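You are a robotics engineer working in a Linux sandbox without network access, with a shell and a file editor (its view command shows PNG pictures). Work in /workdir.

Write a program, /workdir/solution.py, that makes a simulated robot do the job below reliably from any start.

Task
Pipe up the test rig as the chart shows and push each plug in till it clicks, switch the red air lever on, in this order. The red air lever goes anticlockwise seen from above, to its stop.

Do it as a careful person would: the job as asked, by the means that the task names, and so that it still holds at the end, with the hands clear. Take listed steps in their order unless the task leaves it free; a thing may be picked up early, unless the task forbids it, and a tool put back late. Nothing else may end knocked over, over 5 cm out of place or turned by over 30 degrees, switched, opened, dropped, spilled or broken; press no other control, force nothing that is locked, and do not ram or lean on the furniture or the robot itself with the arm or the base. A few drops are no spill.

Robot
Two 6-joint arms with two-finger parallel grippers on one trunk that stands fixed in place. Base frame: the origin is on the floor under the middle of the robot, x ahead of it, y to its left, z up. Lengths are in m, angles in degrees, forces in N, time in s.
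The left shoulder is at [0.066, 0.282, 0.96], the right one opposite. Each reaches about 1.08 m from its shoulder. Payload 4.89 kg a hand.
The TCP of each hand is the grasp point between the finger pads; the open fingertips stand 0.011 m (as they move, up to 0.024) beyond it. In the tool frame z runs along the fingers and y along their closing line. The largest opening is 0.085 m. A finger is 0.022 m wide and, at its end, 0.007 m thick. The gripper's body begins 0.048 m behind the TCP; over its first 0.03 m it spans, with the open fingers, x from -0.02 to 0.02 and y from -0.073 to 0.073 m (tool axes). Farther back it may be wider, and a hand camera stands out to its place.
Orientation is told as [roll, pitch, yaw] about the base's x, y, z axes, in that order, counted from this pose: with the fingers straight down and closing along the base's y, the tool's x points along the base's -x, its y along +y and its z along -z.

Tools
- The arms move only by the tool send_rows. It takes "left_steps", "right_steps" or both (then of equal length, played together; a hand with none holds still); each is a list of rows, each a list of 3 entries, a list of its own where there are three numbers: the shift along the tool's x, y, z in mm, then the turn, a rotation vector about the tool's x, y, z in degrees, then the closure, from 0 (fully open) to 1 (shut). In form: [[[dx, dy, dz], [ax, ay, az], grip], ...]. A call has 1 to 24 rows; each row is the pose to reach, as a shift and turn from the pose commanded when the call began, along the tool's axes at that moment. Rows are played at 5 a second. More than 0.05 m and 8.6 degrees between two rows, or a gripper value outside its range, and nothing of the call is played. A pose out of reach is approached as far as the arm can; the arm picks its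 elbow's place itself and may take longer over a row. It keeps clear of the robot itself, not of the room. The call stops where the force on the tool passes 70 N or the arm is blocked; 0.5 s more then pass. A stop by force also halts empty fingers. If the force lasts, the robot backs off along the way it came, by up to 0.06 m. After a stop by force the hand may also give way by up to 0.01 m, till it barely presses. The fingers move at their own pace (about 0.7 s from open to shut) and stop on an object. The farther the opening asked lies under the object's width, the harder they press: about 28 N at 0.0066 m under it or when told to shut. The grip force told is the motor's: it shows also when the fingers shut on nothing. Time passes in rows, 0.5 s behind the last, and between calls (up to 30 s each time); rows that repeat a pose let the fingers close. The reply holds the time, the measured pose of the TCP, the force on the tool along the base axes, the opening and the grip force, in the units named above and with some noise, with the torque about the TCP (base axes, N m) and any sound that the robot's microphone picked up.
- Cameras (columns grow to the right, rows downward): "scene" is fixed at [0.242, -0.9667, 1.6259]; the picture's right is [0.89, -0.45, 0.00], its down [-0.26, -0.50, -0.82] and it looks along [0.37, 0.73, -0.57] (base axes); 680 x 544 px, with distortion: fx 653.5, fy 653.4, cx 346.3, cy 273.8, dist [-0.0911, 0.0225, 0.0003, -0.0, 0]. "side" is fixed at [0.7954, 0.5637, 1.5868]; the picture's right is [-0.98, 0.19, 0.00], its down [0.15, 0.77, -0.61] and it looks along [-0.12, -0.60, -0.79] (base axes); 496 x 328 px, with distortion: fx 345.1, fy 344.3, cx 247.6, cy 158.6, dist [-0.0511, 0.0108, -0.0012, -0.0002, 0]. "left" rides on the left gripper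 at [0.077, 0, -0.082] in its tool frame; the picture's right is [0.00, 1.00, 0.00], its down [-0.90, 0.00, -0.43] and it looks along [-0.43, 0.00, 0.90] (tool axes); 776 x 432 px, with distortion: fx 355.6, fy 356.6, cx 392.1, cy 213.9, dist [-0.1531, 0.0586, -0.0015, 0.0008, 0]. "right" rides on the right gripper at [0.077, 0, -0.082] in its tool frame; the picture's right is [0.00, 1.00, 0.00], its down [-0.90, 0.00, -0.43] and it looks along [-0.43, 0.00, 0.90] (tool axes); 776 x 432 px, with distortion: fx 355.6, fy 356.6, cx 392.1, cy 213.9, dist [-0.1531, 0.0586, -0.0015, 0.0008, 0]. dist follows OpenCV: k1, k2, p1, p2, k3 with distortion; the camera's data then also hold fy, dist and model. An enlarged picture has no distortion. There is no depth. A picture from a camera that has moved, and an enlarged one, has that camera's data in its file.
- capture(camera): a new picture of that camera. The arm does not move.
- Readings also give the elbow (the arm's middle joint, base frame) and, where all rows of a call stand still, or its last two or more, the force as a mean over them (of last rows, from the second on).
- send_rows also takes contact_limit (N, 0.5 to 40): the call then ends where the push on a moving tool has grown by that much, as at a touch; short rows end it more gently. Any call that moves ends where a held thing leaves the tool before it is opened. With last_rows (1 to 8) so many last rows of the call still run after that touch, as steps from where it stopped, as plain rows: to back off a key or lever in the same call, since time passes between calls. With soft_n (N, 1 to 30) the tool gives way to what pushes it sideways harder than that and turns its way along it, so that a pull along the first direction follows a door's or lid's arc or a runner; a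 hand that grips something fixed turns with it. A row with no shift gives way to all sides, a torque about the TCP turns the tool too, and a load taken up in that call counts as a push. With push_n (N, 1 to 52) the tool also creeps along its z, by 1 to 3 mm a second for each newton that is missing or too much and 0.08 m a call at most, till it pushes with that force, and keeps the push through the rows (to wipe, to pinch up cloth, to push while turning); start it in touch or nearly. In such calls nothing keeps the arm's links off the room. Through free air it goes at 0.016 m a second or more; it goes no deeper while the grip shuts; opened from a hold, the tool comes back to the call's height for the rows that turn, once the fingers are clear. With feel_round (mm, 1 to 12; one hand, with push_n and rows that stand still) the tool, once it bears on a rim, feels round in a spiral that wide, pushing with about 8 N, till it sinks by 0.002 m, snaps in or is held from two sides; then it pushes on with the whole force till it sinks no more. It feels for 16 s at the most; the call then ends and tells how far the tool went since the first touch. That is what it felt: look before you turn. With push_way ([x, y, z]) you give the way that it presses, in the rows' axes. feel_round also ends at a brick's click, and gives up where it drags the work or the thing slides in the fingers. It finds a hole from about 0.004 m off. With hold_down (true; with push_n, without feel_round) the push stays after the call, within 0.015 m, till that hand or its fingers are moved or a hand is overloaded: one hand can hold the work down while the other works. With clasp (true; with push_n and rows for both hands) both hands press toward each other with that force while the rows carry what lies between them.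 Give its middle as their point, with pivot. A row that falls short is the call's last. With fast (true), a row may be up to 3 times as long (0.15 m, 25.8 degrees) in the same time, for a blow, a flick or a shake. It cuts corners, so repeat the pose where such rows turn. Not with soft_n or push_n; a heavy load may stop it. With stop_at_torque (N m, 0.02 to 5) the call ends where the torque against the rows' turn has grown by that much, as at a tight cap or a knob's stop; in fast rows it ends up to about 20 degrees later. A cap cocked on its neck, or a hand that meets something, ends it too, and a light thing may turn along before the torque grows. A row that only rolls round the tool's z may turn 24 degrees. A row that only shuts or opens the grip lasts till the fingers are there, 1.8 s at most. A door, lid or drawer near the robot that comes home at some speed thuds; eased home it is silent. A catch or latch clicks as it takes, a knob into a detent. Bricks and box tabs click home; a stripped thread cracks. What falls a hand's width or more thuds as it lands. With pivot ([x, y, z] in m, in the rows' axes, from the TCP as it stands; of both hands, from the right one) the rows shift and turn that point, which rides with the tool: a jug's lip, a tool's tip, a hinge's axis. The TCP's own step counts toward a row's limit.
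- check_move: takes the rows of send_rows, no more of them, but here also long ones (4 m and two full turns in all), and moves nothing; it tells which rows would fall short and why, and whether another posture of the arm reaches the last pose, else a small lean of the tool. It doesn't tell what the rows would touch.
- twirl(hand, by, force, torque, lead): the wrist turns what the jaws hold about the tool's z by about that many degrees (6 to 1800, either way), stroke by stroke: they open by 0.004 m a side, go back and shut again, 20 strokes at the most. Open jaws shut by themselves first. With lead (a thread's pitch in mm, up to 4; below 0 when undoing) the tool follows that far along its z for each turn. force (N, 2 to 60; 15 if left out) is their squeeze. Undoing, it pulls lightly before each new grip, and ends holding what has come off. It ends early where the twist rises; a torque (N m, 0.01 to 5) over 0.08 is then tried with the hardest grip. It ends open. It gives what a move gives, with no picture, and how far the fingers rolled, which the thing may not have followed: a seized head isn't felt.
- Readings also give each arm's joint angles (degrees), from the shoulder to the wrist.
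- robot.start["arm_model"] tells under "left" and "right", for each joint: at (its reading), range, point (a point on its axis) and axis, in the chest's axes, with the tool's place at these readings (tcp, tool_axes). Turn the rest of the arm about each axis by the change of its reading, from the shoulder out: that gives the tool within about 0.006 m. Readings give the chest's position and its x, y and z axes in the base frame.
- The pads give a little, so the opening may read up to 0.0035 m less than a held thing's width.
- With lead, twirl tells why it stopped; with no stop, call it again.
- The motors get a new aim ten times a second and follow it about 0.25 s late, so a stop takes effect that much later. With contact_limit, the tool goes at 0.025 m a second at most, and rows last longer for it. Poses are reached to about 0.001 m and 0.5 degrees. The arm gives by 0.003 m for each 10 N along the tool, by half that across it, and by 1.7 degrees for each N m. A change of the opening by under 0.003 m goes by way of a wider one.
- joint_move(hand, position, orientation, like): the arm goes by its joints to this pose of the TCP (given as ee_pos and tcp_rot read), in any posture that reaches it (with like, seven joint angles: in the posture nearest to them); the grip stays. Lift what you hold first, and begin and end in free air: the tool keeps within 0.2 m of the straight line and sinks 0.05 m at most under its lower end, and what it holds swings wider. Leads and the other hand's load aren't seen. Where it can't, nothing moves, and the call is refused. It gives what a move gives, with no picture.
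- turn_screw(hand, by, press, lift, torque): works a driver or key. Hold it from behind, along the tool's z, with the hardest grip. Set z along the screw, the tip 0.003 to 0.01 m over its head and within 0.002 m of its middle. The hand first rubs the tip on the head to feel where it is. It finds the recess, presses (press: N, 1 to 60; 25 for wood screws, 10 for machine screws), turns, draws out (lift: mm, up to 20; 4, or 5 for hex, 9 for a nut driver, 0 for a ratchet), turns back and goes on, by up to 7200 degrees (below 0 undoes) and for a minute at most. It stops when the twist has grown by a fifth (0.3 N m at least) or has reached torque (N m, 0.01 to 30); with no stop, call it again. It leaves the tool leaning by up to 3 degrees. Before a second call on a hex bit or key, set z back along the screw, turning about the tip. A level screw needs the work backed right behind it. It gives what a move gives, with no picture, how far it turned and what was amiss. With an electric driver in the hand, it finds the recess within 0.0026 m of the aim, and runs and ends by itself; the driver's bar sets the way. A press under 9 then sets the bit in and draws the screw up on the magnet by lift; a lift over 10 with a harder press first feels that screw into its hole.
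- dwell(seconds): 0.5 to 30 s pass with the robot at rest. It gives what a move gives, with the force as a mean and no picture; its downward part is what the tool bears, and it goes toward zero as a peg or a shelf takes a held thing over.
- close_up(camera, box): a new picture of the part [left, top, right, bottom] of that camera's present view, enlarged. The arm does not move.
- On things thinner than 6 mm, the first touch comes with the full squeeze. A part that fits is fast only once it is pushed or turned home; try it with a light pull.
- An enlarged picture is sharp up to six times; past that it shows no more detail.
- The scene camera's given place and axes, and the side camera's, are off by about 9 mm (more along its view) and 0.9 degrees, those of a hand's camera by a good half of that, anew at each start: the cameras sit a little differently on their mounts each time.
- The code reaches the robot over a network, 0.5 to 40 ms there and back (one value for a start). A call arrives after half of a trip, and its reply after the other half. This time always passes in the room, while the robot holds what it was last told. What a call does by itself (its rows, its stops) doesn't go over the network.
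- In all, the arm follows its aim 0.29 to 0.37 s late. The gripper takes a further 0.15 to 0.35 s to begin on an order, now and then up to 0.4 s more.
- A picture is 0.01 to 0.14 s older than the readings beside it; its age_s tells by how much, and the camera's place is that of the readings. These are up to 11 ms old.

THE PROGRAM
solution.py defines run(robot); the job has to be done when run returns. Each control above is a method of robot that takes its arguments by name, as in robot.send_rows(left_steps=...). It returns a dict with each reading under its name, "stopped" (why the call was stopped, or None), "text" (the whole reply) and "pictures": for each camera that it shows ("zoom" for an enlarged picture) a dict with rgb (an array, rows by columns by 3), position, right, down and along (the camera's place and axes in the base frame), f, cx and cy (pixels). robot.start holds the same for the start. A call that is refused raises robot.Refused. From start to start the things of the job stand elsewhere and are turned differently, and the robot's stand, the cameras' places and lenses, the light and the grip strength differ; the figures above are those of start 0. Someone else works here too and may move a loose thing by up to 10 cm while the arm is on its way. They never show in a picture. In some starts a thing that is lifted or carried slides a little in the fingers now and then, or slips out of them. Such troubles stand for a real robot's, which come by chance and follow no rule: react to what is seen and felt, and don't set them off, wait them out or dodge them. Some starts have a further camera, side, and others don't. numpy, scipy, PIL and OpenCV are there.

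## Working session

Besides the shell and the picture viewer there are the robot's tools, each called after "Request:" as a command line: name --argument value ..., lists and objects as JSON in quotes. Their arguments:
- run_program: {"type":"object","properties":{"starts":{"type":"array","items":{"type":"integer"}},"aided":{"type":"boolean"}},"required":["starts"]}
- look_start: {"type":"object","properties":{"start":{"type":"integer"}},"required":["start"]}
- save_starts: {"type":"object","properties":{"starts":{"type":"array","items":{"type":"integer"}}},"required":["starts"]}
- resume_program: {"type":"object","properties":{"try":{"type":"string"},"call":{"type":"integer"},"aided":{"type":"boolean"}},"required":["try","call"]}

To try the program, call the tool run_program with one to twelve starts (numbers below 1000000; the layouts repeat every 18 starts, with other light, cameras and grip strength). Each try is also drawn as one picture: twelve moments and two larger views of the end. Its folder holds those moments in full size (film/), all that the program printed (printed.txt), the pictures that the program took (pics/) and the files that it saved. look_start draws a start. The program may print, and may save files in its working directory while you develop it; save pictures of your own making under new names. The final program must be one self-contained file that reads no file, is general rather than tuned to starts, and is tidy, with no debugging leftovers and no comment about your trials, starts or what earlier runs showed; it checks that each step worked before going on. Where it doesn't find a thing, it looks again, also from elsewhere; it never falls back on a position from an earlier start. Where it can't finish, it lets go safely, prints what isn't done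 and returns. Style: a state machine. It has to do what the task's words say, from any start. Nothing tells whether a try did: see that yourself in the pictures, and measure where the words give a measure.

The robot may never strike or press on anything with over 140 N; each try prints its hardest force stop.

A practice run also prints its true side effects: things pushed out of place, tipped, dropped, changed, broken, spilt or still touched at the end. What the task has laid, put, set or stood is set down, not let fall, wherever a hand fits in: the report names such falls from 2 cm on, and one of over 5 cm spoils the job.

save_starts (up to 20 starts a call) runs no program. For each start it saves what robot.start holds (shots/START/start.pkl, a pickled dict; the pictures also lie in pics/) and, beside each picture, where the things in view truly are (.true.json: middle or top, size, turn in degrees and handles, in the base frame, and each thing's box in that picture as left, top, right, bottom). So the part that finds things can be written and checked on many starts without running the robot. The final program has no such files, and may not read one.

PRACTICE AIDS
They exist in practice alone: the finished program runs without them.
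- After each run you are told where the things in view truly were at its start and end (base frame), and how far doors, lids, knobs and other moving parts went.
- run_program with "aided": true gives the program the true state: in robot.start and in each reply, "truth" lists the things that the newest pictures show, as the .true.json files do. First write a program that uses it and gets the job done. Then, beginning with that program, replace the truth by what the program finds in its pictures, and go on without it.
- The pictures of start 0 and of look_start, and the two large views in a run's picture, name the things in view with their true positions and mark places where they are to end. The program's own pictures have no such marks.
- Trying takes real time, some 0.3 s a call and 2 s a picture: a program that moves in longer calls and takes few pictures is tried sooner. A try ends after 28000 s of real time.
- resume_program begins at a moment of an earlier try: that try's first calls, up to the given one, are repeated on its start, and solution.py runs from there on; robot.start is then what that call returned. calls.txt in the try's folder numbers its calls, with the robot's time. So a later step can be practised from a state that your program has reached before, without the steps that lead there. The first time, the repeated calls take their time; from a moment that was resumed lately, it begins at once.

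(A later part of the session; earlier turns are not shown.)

Request:
run_program --starts '[200,201,202,203,204,205,206,207,208,209,210,211]' --aided false

```text
start 200: the program ran to its end; ended at 868 s after 465 calls; force stops 0; side effects: none; picture: runs/017_start200/film.png
truly, at the start (base frame, m): yellow hose middle [0.767, 0.224, 0.743]; yellow plug middle [0.864, 0.296, 0.746], turned -81.0 degrees; yellow plug middle [0.881, 0.187, 0.746], turned -81.0 degrees; red hose middle [0.671, 0.028, 0.743]; red plug middle [0.766, 0.101, 0.746], turned -80.0 degrees; red plug middle [0.786, -0.007, 0.746], turned -80.0 degrees; black hose middle [0.619, -0.102, 0.744]; black plug middle [0.715, -0.029, 0.747], turned -77.0 degrees; black plug middle [0.734, -0.139, 0.746], turned -81.0 degrees; blue hose middle [0.624, -0.097, 0.745]; blue plug middle [0.745, -0.078, 0.746], turned -109.0 degrees; blue plug middle [0.707, -0.183, 0.746], turned -106.0 degrees; green hose middle [0.677, -0.31, 0.743]; green plug middle [0.796, -0.296, 0.746], turned -111.0 degrees; green plug middle [0.758, -0.399, 0.746], turned -111.0 degrees; red air lever middle [0.88, 0.246, 0.798], turned to 0.0 degrees (shut 0.0, open 90.0)
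truly, at the end (base frame, m): yellow hose middle [0.762, 0.035, 0.763]; yellow plug middle [0.863, 0.126, 0.78], turned -90.0 degrees; yellow plug middle [0.863, -0.054, 0.78], turned -90.0 degrees; red hose middle [0.758, 0.03, 0.76]; red plug middle [0.863, 0.074, 0.78], turned -90.0 degrees; red plug middle [0.863, -0.018, 0.78], turned -90.0 degrees; black hose middle [0.759, -0.202, 0.757]; black plug middle [0.862, -0.162, 0.779], turned -91.0 degrees; black plug middle [0.863, -0.24, 0.779], turned -90.0 degrees; blue hose middle [0.765, -0.222, 0.761]; blue plug middle [0.862, -0.126, 0.779], turned -90.0 degrees; blue plug middle [0.863, -0.321, 0.78], turned -90.0 degrees; green hose middle [0.784, -0.23, 0.763]; green plug middle [0.863, -0.09, 0.78], turned -90.0 degrees; green plug middle [0.863, -0.369, 0.78], turned -91.0 degrees; red air lever middle [0.854, 0.22, 0.798], turned to 90.0 degrees (shut 0.0, open 90.0)
truly, parts that move: red air lever turns from 0 (shut) to 90 (open) degrees: 0 at the start, 0 to 90 on the way, 90 at the end
The chart joins these ports, counted from the right: {'red': [7, 8], 'yellow': [6, 9], 'green': [0, 5], 'blue': [1, 4], 'black': [2, 3]}
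A blue plug clicked into port 1.
A blue plug clicked into port 4.
Shifting a black plug to a free place.
A black plug clicked into port 2.
Shifting a black plug to a free place.
Could not draw a badly lying plug to a free place: it did not come all the way.
Shifting a black plug to a free place.
Could not draw a badly lying plug to a free place: something stopped the hand on its way down.
Shifting a black plug to a free place.
Could not draw a badly lying plug to a free place: it did not come all the way.
Shifting a black plug to a free place.
A black plug clicked into port 3.
A red plug clicked into port 7.
A red plug clicked into port 8.
Shifting a green plug to a free place.
A green plug clicked into port 5.
A green plug clicked into port 0.
Shifting a yellow plug to a free place.
A yellow plug clicked into port 6.
A yellow plug clicked into port 9.
The air lever has turned by 90 degrees to its stop.
Done: the rig is piped up and the air is on.

start 201: the program ran to its end; ended at 639 s after 324 calls; force stops 0; side effects: none; picture: runs/017_start201/film.png
truly, at the start (base frame, m): yellow hose middle [0.724, 0.279, 0.743]; yellow plug middle [0.824, 0.348, 0.746], turned -83.0 degrees; yellow plug middle [0.838, 0.238, 0.746], turned -83.0 degrees; red hose middle [0.713, 0.026, 0.743]; red plug middle [0.827, 0.062, 0.746], turned -100.0 degrees; red plug middle [0.81, -0.046, 0.746], turned -99.0 degrees; black hose middle [0.645, 0.059, 0.744]; black plug middle [0.745, 0.126, 0.746], turned -83.0 degrees; black plug middle [0.758, 0.018, 0.746], turned -83.0 degrees; blue hose middle [0.557, -0.109, 0.739]; blue plug middle [0.673, -0.08, 0.746], turned -103.0 degrees; blue plug middle [0.649, -0.187, 0.746], turned -103.0 degrees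; green hose middle [0.668, -0.414, 0.743]; green plug middle [0.752, -0.327, 0.746], turned -71.0 degrees; green plug middle [0.787, -0.431, 0.746], turned -71.0 degrees; red air lever middle [0.88, 0.296, 0.798], turned to 0.0 degrees (shut 0.0, open 90.0)
truly, at the end (base frame, m): yellow hose middle [0.762, 0.085, 0.764]; yellow plug middle [0.863, 0.176, 0.78], turned -90.0 degrees; yellow plug middle [0.863, -0.004, 0.78], turned -91.0 degrees; red hose middle [0.758, 0.082, 0.76]; red plug middle [0.863, 0.124, 0.78], turned -90.0 degrees; red plug middle [0.863, 0.032, 0.78], turned -90.0 degrees; black hose middle [0.758, -0.151, 0.759]; black plug middle [0.863, -0.112, 0.779], turned -90.0 degrees; black plug middle [0.863, -0.19, 0.78], turned -90.0 degrees; blue hose middle [0.764, -0.175, 0.763]; blue plug middle [0.863, -0.076, 0.78], turned -90.0 degrees; blue plug middle [0.863, -0.271, 0.78], turned -90.0 degrees; green hose middle [0.782, -0.178, 0.77]; green plug middle [0.863, -0.04, 0.78], turned -90.0 degrees; green plug middle [0.863, -0.319, 0.78], turned -91.0 degrees; red air lever middle [0.854, 0.27, 0.798], turned to 90.0 degrees (shut 0.0, open 90.0)
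truly, parts that move: red air lever turns from 0 (shut) to 90 (open) degrees: 0 at the start, 0 to 90 on the way, 90 at the end
The chart joins these ports, counted from the right: {'red': [7, 8], 'yellow': [6, 9], 'green': [0, 5], 'blue': [1, 4], 'black': [2, 3]}
A black plug clicked into port 2.
A black plug clicked into port 3.
A red plug clicked into port 8.
A red plug clicked into port 7.
A blue plug clicked into port 1.
A blue plug clicked into port 4.
A yellow plug clicked into port 6.
A yellow plug clicked into port 9.
A green plug clicked into port 5.
A green plug clicked into port 0.
The air lever has turned by 90 degrees to its stop.
Done: the rig is piped up and the air is on.

start 202: the program ran to its end; ended at 618 s after 324 calls; force stops 0; side effects: none; picture: runs/017_start202/film.png
truly, at the start (base frame, m): yellow hose middle [0.688, 0.292, 0.743]; yellow plug middle [0.786, 0.362, 0.746], turned -82.0 degrees; yellow plug middle [0.802, 0.253, 0.746], turned -82.0 degrees; red hose middle [0.64, 0.086, 0.744]; red plug middle [0.726, 0.166, 0.746], turned -75.0 degrees; red plug middle [0.758, 0.072, 0.746], turned -72.0 degrees; black hose middle [0.708, 0.072, 0.743]; black plug middle [0.828, 0.087, 0.746], turned -110.0 degrees; black plug middle [0.788, -0.015, 0.746], turned -106.0 degrees; blue hose middle [0.59, -0.21, 0.742]; blue plug middle [0.685, -0.136, 0.746], turned -79.0 degrees; blue plug middle [0.706, -0.243, 0.746], turned -79.0 degrees; green hose middle [0.642, -0.345, 0.743]; green plug middle [0.754, -0.301, 0.746], turned -96.0 degrees; green plug middle [0.743, -0.411, 0.746], turned -96.0 degrees; red air lever middle [0.88, 0.296, 0.798], turned to 0.0 degrees (shut 0.0, open 90.0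)
truly, at the end (base frame, m): yellow hose middle [0.762, 0.085, 0.764]; yellow plug middle [0.863, 0.176, 0.78], turned -90.0 degrees; yellow plug middle [0.863, -0.004, 0.78], turned -90.0 degrees; red hose middle [0.758, 0.08, 0.76]; red plug middle [0.863, 0.124, 0.78], turned -89.0 degrees; red plug middle [0.863, 0.032, 0.78], turned -90.0 degrees; black hose middle [0.758, -0.151, 0.76]; black plug middle [0.863, -0.112, 0.78], turned -91.0 degrees; black plug middle [0.863, -0.19, 0.78], turned -90.0 degrees; blue hose middle [0.766, -0.174, 0.759]; blue plug middle [0.863, -0.076, 0.78], turned -90.0 degrees; blue plug middle [0.863, -0.271, 0.78], turned -90.0 degrees; green hose middle [0.783, -0.179, 0.769]; green plug middle [0.863, -0.04, 0.78], turned -90.0 degrees; green plug middle [0.863, -0.319, 0.78], turned -90.0 degrees; red air lever middle [0.854, 0.27, 0.798], turned to 90.0 degrees (shut 0.0, open 90.0)
truly, parts that move: red air lever turns from 0 (shut) to 90 (open) degrees: 0 at the start, 0 to 90 on the way, 90 at the end
The chart joins these ports, counted from the right: {'red': [7, 8], 'yellow': [6, 9], 'green': [0, 5], 'blue': [1, 4], 'black': [2, 3]}
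A blue plug clicked into port 4.
A blue plug clicked into port 1.
A black plug clicked into port 2.
A black plug clicked into port 3.
A red plug clicked into port 8.
A red plug clicked into port 7.
A yellow plug clicked into port 6.
A yellow plug clicked into port 9.
A green plug clicked into port 5.
A green plug clicked into port 0.
The air lever has turned by 91 degrees to its stop.
Done: the rig is piped up and the air is on.

start 203: the program ran to its end; ended at 722 s after 398 calls; force stops 0; side effects: none; picture: runs/017_start203/film.png
truly, at the start (base frame, m): yellow hose middle [0.632, 0.073, 0.743]; yellow plug middle [0.75, 0.098, 0.746], turned -105.0 degrees; yellow plug middle [0.721, -0.009, 0.746], turned -105.0 degrees; red hose middle [0.716, 0.039, 0.748]; red plug middle [0.819, 0.111, 0.746], turned -88.0 degrees; red plug middle [0.823, 0.001, 0.746], turned -88.0 degrees; black hose middle [0.722, -0.097, 0.743]; black plug middle [0.823, -0.031, 0.746], turned -84.0 degrees; black plug middle [0.834, -0.141, 0.746], turned -84.0 degrees; blue hose middle [0.644, -0.262, 0.743]; blue plug middle [0.735, -0.184, 0.746], turned -77.0 degrees; blue plug middle [0.761, -0.291, 0.746], turned -77.0 degrees; green hose middle [0.76, -0.528, 0.743]; green plug middle [0.818, -0.423, 0.746], turned -56.0 degrees; green plug middle [0.88, -0.514, 0.746], turned -56.0 degrees; red air lever middle [0.88, 0.196, 0.798], turned to 0.0 degrees (shut 0.0, open 90.0)
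truly, at the end (base frame, m): yellow hose middle [0.764, -0.014, 0.76]; yellow plug middle [0.863, 0.076, 0.78], turned -90.0 degrees; yellow plug middle [0.863, -0.104, 0.78], turned -90.0 degrees; red hose middle [0.76, -0.036, 0.763]; red plug middle [0.863, 0.024, 0.78], turned -90.0 degrees; red plug middle [0.863, -0.068, 0.78], turned -90.0 degrees; black hose middle [0.758, -0.25, 0.76]; black plug middle [0.863, -0.212, 0.78], turned -90.0 degrees; black plug middle [0.863, -0.29, 0.78], turned -90.0 degrees; blue hose middle [0.766, -0.274, 0.759]; blue plug middle [0.863, -0.176, 0.78], turned -90.0 degrees; blue plug middle [0.863, -0.371, 0.78], turned -90.0 degrees; green hose middle [0.783, -0.279, 0.77]; green plug middle [0.863, -0.14, 0.78], turned -90.0 degrees; green plug middle [0.863, -0.419, 0.78], turned -90.0 degrees; red air lever middle [0.854, 0.17, 0.798], turned to 90.0 degrees (shut 0.0, open 90.0)
truly, parts that move: red air lever turns from 0 (shut) to 90 (open) degrees: 0 at the start, 0 to 90 on the way, 90 at the end
The chart joins these ports, counted from the right: {'red': [7, 8], 'yellow': [6, 9], 'green': [0, 5], 'blue': [1, 4], 'black': [2, 3]}
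A blue plug clicked into port 1.
A blue plug clicked into port 4.
A black plug clicked into port 2.
A black plug clicked into port 3.
A yellow plug clicked into port 6.
Shifting a yellow plug to a free place.
A yellow plug clicked into port 9.
A red plug clicked into port 7.
A red plug clicked into port 8.
A green plug clicked into port 5.
Shifting a green plug to a free place.
Shifting a green plug to a free place.
A green plug clicked into port 0.
The air lever has turned by 92 degrees to its stop.
Done: the rig is piped up and the air is on.

start 204: the program ran to its end; ended at 610 s after 323 calls; force stops 0; side effects: none; picture: runs/017_start204/film.png
truly, at the start (base frame, m): yellow hose middle [0.656, 0.329, 0.743]; yellow plug middle [0.776, 0.316, 0.746], turned -123.0 degrees; yellow plug middle [0.716, 0.224, 0.746], turned -123.0 degrees; red hose middle [0.698, 0.108, 0.743]; red plug middle [0.793, 0.181, 0.746], turned -80.0 degrees; red plug middle [0.813, 0.072, 0.746], turned -80.0 degrees; black hose middle [0.6, 0.082, 0.743]; black plug middle [0.708, 0.134, 0.747], turned -93.0 degrees; black plug middle [0.706, 0.024, 0.746], turned -91.0 degrees; blue hose middle [0.625, -0.108, 0.743]; blue plug middle [0.725, -0.042, 0.746], turned -84.0 degrees; blue plug middle [0.737, -0.152, 0.746], turned -84.0 degrees; green hose middle [0.586, -0.256, 0.742]; green plug middle [0.69, -0.197, 0.746], turned -87.0 degrees; green plug middle [0.695, -0.306, 0.746], turned -87.0 degrees; red air lever middle [0.88, 0.296, 0.798], turned to 0.0 degrees (shut 0.0, open 90.0)
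truly, at the end (base frame, m): yellow hose middle [0.762, 0.085, 0.763]; yellow plug middle [0.863, 0.176, 0.78], turned -90.0 degrees; yellow plug middle [0.863, -0.004, 0.78], turned -90.0 degrees; red hose middle [0.758, 0.08, 0.76]; red plug middle [0.863, 0.124, 0.78], turned -90.0 degrees; red plug middle [0.863, 0.032, 0.78], turned -89.0 degrees; black hose middle [0.758, -0.152, 0.76]; black plug middle [0.863, -0.112, 0.78], turned -90.0 degrees; black plug middle [0.863, -0.19, 0.78], turned -90.0 degrees; blue hose middle [0.766, -0.174, 0.759]; blue plug middle [0.863, -0.076, 0.78], turned -90.0 degrees; blue plug middle [0.863, -0.271, 0.78], turned -90.0 degrees; green hose middle [0.782, -0.178, 0.77]; green plug middle [0.863, -0.04, 0.78], turned -90.0 degrees; green plug middle [0.863, -0.319, 0.78], turned -91.0 degrees; red air lever middle [0.854, 0.27, 0.798], turned to 90.0 degrees (shut 0.0, open 90.0)
truly, parts that move: red air lever turns from 0 (shut) to 90 (open) degrees: 0 at the start, 0 to 90 on the way, 90 at the end
The chart joins these ports, counted from the right: {'red': [7, 8], 'yellow': [6, 9], 'green': [0, 5], 'blue': [1, 4], 'black': [2, 3]}
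A blue plug clicked into port 1.
A blue plug clicked into port 4.
A black plug clicked into port 2.
A black plug clicked into port 3.
A red plug clicked into port 7.
A red plug clicked into port 8.
A green plug clicked into port 5.
A green plug clicked into port 0.
A yellow plug clicked into port 6.
A yellow plug clicked into port 9.
The air lever has turned by 91 degrees to its stop.
Done: the rig is piped up and the air is on.

start 205: the program ran to its end; ended at 744 s after 408 calls; force stops 0; side effects: none; picture: runs/017_start205/film.png
truly, at the start (base frame, m): yellow hose middle [0.654, 0.247, 0.743]; yellow plug middle [0.747, 0.324, 0.746], turned -78.0 degrees; yellow plug middle [0.771, 0.216, 0.746], turned -78.0 degrees; red hose middle [0.681, 0.079, 0.743]; red plug middle [0.775, 0.153, 0.746], turned -79.0 degrees; red plug middle [0.796, 0.045, 0.746], turned -79.0 degrees; black hose middle [0.644, -0.073, 0.744]; black plug middle [0.728, 0.013, 0.746], turned -71.0 degrees; black plug middle [0.764, -0.091, 0.746], turned -72.0 degrees; blue hose middle [0.696, -0.15, 0.743]; blue plug middle [0.816, -0.137, 0.746], turned -111.0 degrees; blue plug middle [0.777, -0.24, 0.746], turned -111.0 degrees; green hose middle [0.574, -0.306, 0.74]; green plug middle [0.694, -0.312, 0.746], turned -120.0 degrees; green plug middle [0.64, -0.407, 0.746], turned -120.0 degrees; red air lever middle [0.88, 0.296, 0.798], turned to 0.0 degrees (shut 0.0, open 90.0)
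truly, at the end (base frame, m): yellow hose middle [0.762, 0.085, 0.764]; yellow plug middle [0.863, 0.176, 0.78], turned -90.0 degrees; yellow plug middle [0.863, -0.004, 0.78], turned -90.0 degrees; red hose middle [0.758, 0.08, 0.76]; red plug middle [0.863, 0.124, 0.78], turned -90.0 degrees; red plug middle [0.863, 0.032, 0.78], turned -90.0 degrees; black hose middle [0.759, -0.143, 0.759]; black plug middle [0.863, -0.112, 0.779], turned -91.0 degrees; black plug middle [0.863, -0.19, 0.78], turned -90.0 degrees; blue hose middle [0.765, -0.174, 0.763]; blue plug middle [0.863, -0.076, 0.78], turned -90.0 degrees; blue plug middle [0.863, -0.271, 0.78], turned -90.0 degrees; green hose middle [0.782, -0.178, 0.77]; green plug middle [0.863, -0.04, 0.78], turned -90.0 degrees; green plug middle [0.863, -0.319, 0.78], turned -91.0 degrees; red air lever middle [0.854, 0.27, 0.798], turned to 90.0 degrees (shut 0.0, open 90.0)
truly, parts that move: red air lever turns from 0 (shut) to 90 (open) degrees: 0 at the start, 0 to 90 on the way, 90 at the end
The chart joins these ports, counted from the right: {'red': [7, 8], 'yellow': [6, 9], 'green': [0, 5], 'blue': [1, 4], 'black': [2, 3]}
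A black plug clicked into port 2.
A black plug clicked into port 3.
A red plug clicked into port 7.
A red plug clicked into port 8.
Shifting a blue plug to a free place.
A blue plug clicked into port 1.
Could not push it in till it clicks: the plug does not sit well in the fingers.
Could not take the plug: the plug does not sit well in the fingers.
Shifting a blue plug to a free place.
A blue plug clicked into port 4.
A yellow plug clicked into port 6.
A yellow plug clicked into port 9.
A green plug clicked into port 5.
A green plug clicked into port 0.
The air lever has turned by 91 degrees to its stop.
Done: the rig is piped up and the air is on.

start 206: the program ran to its end; ended at 609 s after 324 calls; force stops 0; side effects: none; picture: runs/017_start206/film.png
truly, at the start (base frame, m): yellow hose middle [0.728, 0.334, 0.743]; yellow plug middle [0.844, 0.365, 0.746], turned -102.0 degrees; yellow plug middle [0.821, 0.258, 0.746], turned -102.0 degrees; red hose middle [0.705, 0.139, 0.743]; red plug middle [0.82, 0.174, 0.746], turned -100.0 degrees; red plug middle [0.801, 0.066, 0.746], turned -100.0 degrees; black hose middle [0.609, -0.002, 0.743]; black plug middle [0.729, 0.002, 0.746], turned -115.0 degrees; black plug middle [0.682, -0.097, 0.746], turned -115.0 degrees; blue hose middle [0.727, -0.151, 0.743]; blue plug middle [0.831, -0.078, 0.746], turned -89.0 degrees; blue plug middle [0.832, -0.188, 0.746], turned -89.0 degrees; green hose middle [0.696, -0.341, 0.743]; green plug middle [0.815, -0.323, 0.746], turned -109.0 degrees; green plug middle [0.78, -0.427, 0.746], turned -109.0 degrees; red air lever middle [0.88, 0.296, 0.798], turned to 0.0 degrees (shut 0.0, open 90.0)
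truly, at the end (base frame, m): yellow hose middle [0.762, 0.085, 0.763]; yellow plug middle [0.863, 0.176, 0.78], turned -90.0 degrees; yellow plug middle [0.863, -0.004, 0.78], turned -90.0 degrees; red hose middle [0.758, 0.08, 0.76]; red plug middle [0.863, 0.124, 0.78], turned -90.0 degrees; red plug middle [0.863, 0.032, 0.78], turned -90.0 degrees; black hose middle [0.757, -0.152, 0.76]; black plug middle [0.863, -0.112, 0.779], turned -90.0 degrees; black plug middle [0.863, -0.19, 0.78], turned -90.0 degrees; blue hose middle [0.767, -0.183, 0.759]; blue plug middle [0.863, -0.076, 0.78], turned -90.0 degrees; blue plug middle [0.863, -0.271, 0.78], turned -90.0 degrees; green hose middle [0.783, -0.178, 0.769]; green plug middle [0.863, -0.04, 0.78], turned -90.0 degrees; green plug middle [0.863, -0.319, 0.78], turned -90.0 degrees; red air lever middle [0.854, 0.27, 0.798], turned to 90.0 degrees (shut 0.0, open 90.0)
truly, parts that move: red air lever turns from 0 (shut) to 90 (open) degrees: 0 at the start, 0 to 90 on the way, 90 at the end
The chart joins these ports, counted from the right: {'red': [7, 8], 'yellow': [6, 9], 'green': [0, 5], 'blue': [1, 4], 'black': [2, 3]}
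A blue plug clicked into port 1.
A blue plug clicked into port 4.
A black plug clicked into port 2.
A black plug clicked into port 3.
A red plug clicked into port 7.
A red plug clicked into port 8.
A yellow plug clicked into port 6.
A yellow plug clicked into port 9.
A green plug clicked into port 5.
A green plug clicked into port 0.
The air lever has turned by 90 degrees to its stop.
Done: the rig is piped up and the air is on.

start 207: the program ran to its end; ended at 611 s after 324 calls; force stops 0; side effects: none; picture: runs/017_start207/film.png
truly, at the start (base frame, m): yellow hose middle [0.717, 0.173, 0.743]; yellow plug middle [0.805, 0.256, 0.746], turned -74.0 degrees; yellow plug middle [0.835, 0.15, 0.746], turned -74.0 degrees; red hose middle [0.708, -0.067, 0.743]; red plug middle [0.819, -0.019, 0.746], turned -94.0 degrees; red plug middle [0.811, -0.129, 0.746], turned -94.0 degrees; black hose middle [0.686, -0.027, 0.744]; black plug middle [0.798, 0.018, 0.746], turned -95.0 degrees; black plug middle [0.788, -0.091, 0.746], turned -96.0 degrees; blue hose middle [0.6, -0.179, 0.743]; blue plug middle [0.715, -0.143, 0.746], turned -100.0 degrees; blue plug middle [0.696, -0.251, 0.746], turned -100.0 degrees; green hose middle [0.698, -0.445, 0.743]; green plug middle [0.808, -0.396, 0.746], turned -93.0 degrees; green plug middle [0.802, -0.506, 0.746], turned -93.0 degrees; red air lever middle [0.88, 0.196, 0.798], turned to 0.0 degrees (shut 0.0, open 90.0)
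truly, at the end (base frame, m): yellow hose middle [0.762, -0.015, 0.764]; yellow plug middle [0.863, 0.076, 0.78], turned -90.0 degrees; yellow plug middle [0.863, -0.104, 0.78], turned -90.0 degrees; red hose middle [0.758, -0.019, 0.76]; red plug middle [0.863, 0.024, 0.78], turned -90.0 degrees; red plug middle [0.863, -0.068, 0.78], turned -90.0 degrees; black hose middle [0.758, -0.25, 0.76]; black plug middle [0.863, -0.212, 0.78], turned -91.0 degrees; black plug middle [0.863, -0.29, 0.78], turned -90.0 degrees; blue hose middle [0.766, -0.274, 0.759]; blue plug middle [0.863, -0.176, 0.78], turned -90.0 degrees; blue plug middle [0.863, -0.371, 0.78], turned -90.0 degrees; green hose middle [0.782, -0.278, 0.77]; green plug middle [0.863, -0.14, 0.78], turned -90.0 degrees; green plug middle [0.863, -0.419, 0.78], turned -91.0 degrees; red air lever middle [0.854, 0.17, 0.798], turned to 90.0 degrees (shut 0.0, open 90.0)
truly, parts that move: red air lever turns from 0 (shut) to 90 (open) degrees: 0 at the start, 0 to 90 on the way, 90 at the end
The chart joins these ports, counted from the right: {'red': [7, 8], 'yellow': [6, 9], 'green': [0, 5], 'blue': [1, 4], 'black': [2, 3]}
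A blue plug clicked into port 1.
A blue plug clicked into port 4.
A black plug clicked into port 2.
A black plug clicked into port 3.
A red plug clicked into port 8.
A red plug clicked into port 7.
A yellow plug clicked into port 6.
A yellow plug clicked into port 9.
A green plug clicked into port 5.
A green plug clicked into port 0.
The air lever has turned by 91 degrees to its stop.
Done: the rig is piped up and the air is on.

start 208: the program ran to its end; ended at 698 s after 370 calls; force stops 0; side effects: none; picture: runs/017_start208/film.png
truly, at the start (base frame, m): yellow hose middle [0.756, 0.318, 0.743]; yellow plug middle [0.877, 0.319, 0.746], turned -116.0 degrees; yellow plug middle [0.828, 0.221, 0.746], turned -116.0 degrees; red hose middle [0.697, 0.041, 0.744]; red plug middle [0.813, 0.072, 0.746], turned -102.0 degrees; red plug middle [0.79, -0.036, 0.746], turned -102.0 degrees; black hose middle [0.71, -0.048, 0.743]; black plug middle [0.818, 0.001, 0.746], turned -94.0 degrees; black plug middle [0.816, -0.109, 0.746], turned -93.0 degrees; blue hose middle [0.591, -0.13, 0.742]; blue plug middle [0.675, -0.044, 0.746], turned -71.0 degrees; blue plug middle [0.71, -0.148, 0.746], turned -71.0 degrees; green hose middle [0.681, -0.319, 0.743]; green plug middle [0.799, -0.294, 0.746], turned -105.0 degrees; green plug middle [0.77, -0.4, 0.746], turned -105.0 degrees; red air lever middle [0.88, 0.296, 0.798], turned to 0.0 degrees (shut 0.0, open 90.0)
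truly, at the end (base frame, m): yellow hose middle [0.762, 0.084, 0.763]; yellow plug middle [0.863, 0.176, 0.78], turned -89.0 degrees; yellow plug middle [0.863, -0.004, 0.78], turned -90.0 degrees; red hose middle [0.758, 0.081, 0.76]; red plug middle [0.863, 0.124, 0.78], turned -90.0 degrees; red plug middle [0.863, 0.032, 0.78], turned -90.0 degrees; black hose middle [0.758, -0.144, 0.76]; black plug middle [0.863, -0.112, 0.78], turned -91.0 degrees; black plug middle [0.863, -0.19, 0.78], turned -90.0 degrees; blue hose middle [0.765, -0.164, 0.762]; blue plug middle [0.862, -0.076, 0.78], turned -91.0 degrees; blue plug middle [0.863, -0.27, 0.78], turned -92.0 degrees; green hose middle [0.782, -0.178, 0.77]; green plug middle [0.863, -0.04, 0.78], turned -90.0 degrees; green plug middle [0.863, -0.319, 0.78], turned -90.0 degrees; red air lever middle [0.854, 0.27, 0.798], turned to 90.0 degrees (shut 0.0, open 90.0)
truly, parts that move: red air lever turns from 0 (shut) to 90 (open) degrees: 0 at the start, 0 to 90 on the way, 90 at the end
The chart joins these ports, counted from the right: {'red': [7, 8], 'yellow': [6, 9], 'green': [0, 5], 'blue': [1, 4], 'black': [2, 3]}
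A blue plug clicked into port 1.
A blue plug clicked into port 4.
A black plug clicked into port 2.
A black plug clicked into port 3.
A red plug clicked into port 8.
Shifting a red plug to a free place.
Shifting a red plug to a free place.
Could not draw a badly lying plug to a free place: it did not come all the way.
A red plug clicked into port 7.
A yellow plug clicked into port 6.
A yellow plug clicked into port 9.
A green plug clicked into port 5.
A green plug clicked into port 0.
The air lever has turned by 91 degrees to its stop.
Done: the rig is piped up and the air is on.

start 209: the program ran to its end; ended at 613 s after 324 calls; force stops 0; side effects: none; picture: runs/017_start209/film.png
truly, at the start (base frame, m): yellow hose middle [0.726, 0.385, 0.743]; yellow plug middle [0.843, 0.413, 0.746], turned -104.0 degrees; yellow plug middle [0.816, 0.306, 0.746], turned -104.0 degrees; red hose middle [0.686, 0.254, 0.743]; red plug middle [0.807, 0.259, 0.746], turned -115.0 degrees; red plug middle [0.76, 0.159, 0.746], turned -115.0 degrees; black hose middle [0.642, 0.043, 0.744]; black plug middle [0.741, 0.114, 0.746], turned -80.0 degrees; black plug middle [0.755, 0.005, 0.747], turned -81.0 degrees; blue hose middle [0.682, -0.056, 0.743]; blue plug middle [0.802, -0.062, 0.746], turned -120.0 degrees; blue plug middle [0.747, -0.157, 0.746], turned -119.0 degrees; green hose middle [0.721, -0.369, 0.743]; green plug middle [0.796, -0.274, 0.746], turned -66.0 degrees; green plug middle [0.842, -0.375, 0.746], turned -66.0 degrees; red air lever middle [0.88, 0.346, 0.798], turned to 0.0 degrees (shut 0.0, open 90.0)
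truly, at the end (base frame, m): yellow hose middle [0.762, 0.134, 0.763]; yellow plug middle [0.863, 0.226, 0.78], turned -89.0 degrees; yellow plug middle [0.863, 0.046, 0.78], turned -90.0 degrees; red hose middle [0.758, 0.131, 0.76]; red plug middle [0.863, 0.174, 0.78], turned -90.0 degrees; red plug middle [0.863, 0.082, 0.78], turned -90.0 degrees; black hose middle [0.758, -0.1, 0.76]; black plug middle [0.863, -0.062, 0.78], turned -90.0 degrees; black plug middle [0.863, -0.14, 0.78], turned -90.0 degrees; blue hose middle [0.766, -0.123, 0.759]; blue plug middle [0.863, -0.026, 0.78], turned -90.0 degrees; blue plug middle [0.863, -0.221, 0.78], turned -90.0 degrees; green hose middle [0.782, -0.128, 0.769]; green plug middle [0.863, 0.01, 0.78], turned -90.0 degrees; green plug middle [0.863, -0.269, 0.78], turned -91.0 degrees; red air lever middle [0.854, 0.32, 0.798], turned to 90.0 degrees (shut 0.0, open 90.0)
truly, parts that move: red air lever turns from 0 (shut) to 90 (open) degrees: 0 at the start, 0 to 90 on the way, 90 at the end
The chart joins these ports, counted from the right: {'red': [7, 8], 'yellow': [6, 9], 'green': [0, 5], 'blue': [1, 4], 'black': [2, 3]}
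A blue plug clicked into port 1.
A blue plug clicked into port 4.
A black plug clicked into port 2.
A black plug clicked into port 3.
A red plug clicked into port 7.
A red plug clicked into port 8.
A yellow plug clicked into port 6.
A yellow plug clicked into port 9.
A green plug clicked into port 5.
A green plug clicked into port 0.
The air lever has turned by 90 degrees to its stop.
Done: the rig is piped up and the air is on.

start 210: the program ran to its end; ended at 639 s after 344 calls; force stops 0; side effects: none; picture: runs/017_start210/film.png
truly, at the start (base frame, m): yellow hose middle [0.759, 0.334, 0.743]; yellow plug middle [0.879, 0.322, 0.746], turned -123.0 degrees; yellow plug middle [0.82, 0.23, 0.746], turned -123.0 degrees; red hose middle [0.687, 0.063, 0.743]; red plug middle [0.793, 0.069, 0.746], turned -102.0 degrees; red plug middle [0.77, -0.038, 0.746], turned -102.0 degrees; black hose middle [0.571, 0.017, 0.741]; black plug middle [0.671, 0.084, 0.747], turned -83.0 degrees; black plug middle [0.684, -0.025, 0.746], turned -83.0 degrees; blue hose middle [0.69, -0.181, 0.743]; blue plug middle [0.796, -0.124, 0.746], turned -89.0 degrees; blue plug middle [0.798, -0.234, 0.746], turned -89.0 degrees; green hose middle [0.579, -0.229, 0.741]; green plug middle [0.7, -0.22, 0.747], turned -111.0 degrees; green plug middle [0.655, -0.322, 0.746], turned -114.0 degrees; red air lever middle [0.88, 0.296, 0.798], turned to 0.0 degrees (shut 0.0, open 90.0)
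truly, at the end (base frame, m): yellow hose middle [0.762, 0.085, 0.763]; yellow plug middle [0.863, 0.176, 0.78], turned -90.0 degrees; yellow plug middle [0.863, -0.004, 0.78], turned -90.0 degrees; red hose middle [0.762, 0.105, 0.761]; red plug middle [0.863, 0.124, 0.78], turned -90.0 degrees; red plug middle [0.863, 0.032, 0.78], turned -90.0 degrees; black hose middle [0.758, -0.151, 0.761]; black plug middle [0.863, -0.112, 0.78], turned -90.0 degrees; black plug middle [0.863, -0.19, 0.78], turned -90.0 degrees; blue hose middle [0.766, -0.174, 0.759]; blue plug middle [0.863, -0.076, 0.78], turned -90.0 degrees; blue plug middle [0.863, -0.271, 0.78], turned -90.0 degrees; green hose middle [0.783, -0.178, 0.77]; green plug middle [0.863, -0.04, 0.78], turned -90.0 degrees; green plug middle [0.863, -0.319, 0.78], turned -90.0 degrees; red air lever middle [0.854, 0.27, 0.798], turned to 90.0 degrees (shut 0.0, open 90.0)
truly, parts that move: red air lever turns from 0 (shut) to 90 (open) degrees: 0 at the start, 0 to 90 on the way, 90 at the end
The chart joins these ports, counted from the right: {'red': [7, 8], 'yellow': [6, 9], 'green': [0, 5], 'blue': [1, 4], 'black': [2, 3]}
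A blue plug clicked into port 4.
A blue plug clicked into port 1.
A black plug clicked into port 2.
A black plug clicked into port 3.
A red plug clicked into port 8.
A red plug clicked into port 7.
Shifting a green plug to a free place.
A green plug clicked into port 5.
A green plug clicked into port 0.
A yellow plug clicked into port 6.
A yellow plug clicked into port 9.
The air lever has turned by 90 degrees to its stop.
Done: the rig is piped up and the air is on.

start 211: the program ran to its end; ended at 641 s after 343 calls; force stops 0; side effects: none; picture: runs/017_start211/film.png
truly, at the start (base frame, m): yellow hose middle [0.614, 0.116, 0.743]; yellow plug middle [0.688, 0.211, 0.746], turned -65.0 degrees; yellow plug middle [0.735, 0.111, 0.746], turned -65.0 degrees; red hose middle [0.717, 0.193, 0.743]; red plug middle [0.833, 0.226, 0.746], turned -101.0 degrees; red plug middle [0.811, 0.118, 0.746], turned -101.0 degrees; black hose middle [0.694, -0.019, 0.743]; black plug middle [0.81, 0.015, 0.746], turned -101.0 degrees; black plug middle [0.789, -0.093, 0.746], turned -101.0 degrees; blue hose middle [0.631, -0.157, 0.743]; blue plug middle [0.692, -0.054, 0.746], turned -58.0 degrees; blue plug middle [0.751, -0.147, 0.746], turned -58.0 degrees; green hose middle [0.66, -0.411, 0.743]; green plug middle [0.739, -0.321, 0.746], turned -68.0 degrees; green plug middle [0.78, -0.423, 0.746], turned -68.0 degrees; red air lever middle [0.88, 0.296, 0.798], turned to 0.0 degrees (shut 0.0, open 90.0)
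truly, at the end (base frame, m): yellow hose middle [0.763, 0.086, 0.76]; yellow plug middle [0.863, 0.176, 0.78], turned -90.0 degrees; yellow plug middle [0.863, -0.004, 0.78], turned -90.0 degrees; red hose middle [0.758, 0.075, 0.759]; red plug middle [0.863, 0.124, 0.78], turned -90.0 degrees; red plug middle [0.863, 0.032, 0.78], turned -90.0 degrees; black hose middle [0.765, -0.176, 0.76]; black plug middle [0.863, -0.112, 0.78], turned -90.0 degrees; black plug middle [0.863, -0.19, 0.78], turned -89.0 degrees; blue hose middle [0.766, -0.173, 0.759]; blue plug middle [0.863, -0.076, 0.78], turned -90.0 degrees; blue plug middle [0.863, -0.271, 0.78], turned -90.0 degrees; green hose middle [0.783, -0.179, 0.769]; green plug middle [0.863, -0.04, 0.78], turned -90.0 degrees; green plug middle [0.863, -0.319, 0.78], turned -91.0 degrees; red air lever middle [0.854, 0.27, 0.798], turned to 90.0 degrees (shut 0.0, open 90.0)
truly, parts that move: red air lever turns from 0 (shut) to 90 (open) degrees: 0 at the start, 0 to 90 on the way, 90 at the end
The chart joins these ports, counted from the right: {'red': [7, 8], 'yellow': [6, 9], 'green': [0, 5], 'blue': [1, 4], 'black': [2, 3]}
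A black plug clicked into port 2.
A black plug clicked into port 3.
A blue plug clicked into port 1.
A blue plug clicked into port 4.
A yellow plug clicked into port 6.
A yellow plug clicked into port 9.
Could not bring it before its port: it slipped out.
A red plug clicked into port 7.
A red plug clicked into port 8.
A green plug clicked into port 5.
A green plug clicked into port 0.
The air lever has turned by 90 degrees to its stop.
Done: the rig is piped up and the air is on.
```

```bash
cd /workdir; cmp solution.py dev/final_b.txt && echo same; ls runs | tail -15; grep -l -i -E "drop|fell|fall" runs/017_*/printed.txt; ls runs/017_start211; grep -i -E "thud|pop" runs/017_*/calls.txt | head
```

```text
same
016_start39
016_start42
016_start48
017_start200
017_start201
017_start202
017_start203
017_start204
017_start205
017_start206
017_start207
017_start208
017_start209
017_start210
017_start211
calls.txt
film
film.png
pics
printed.txt
solution.py
```

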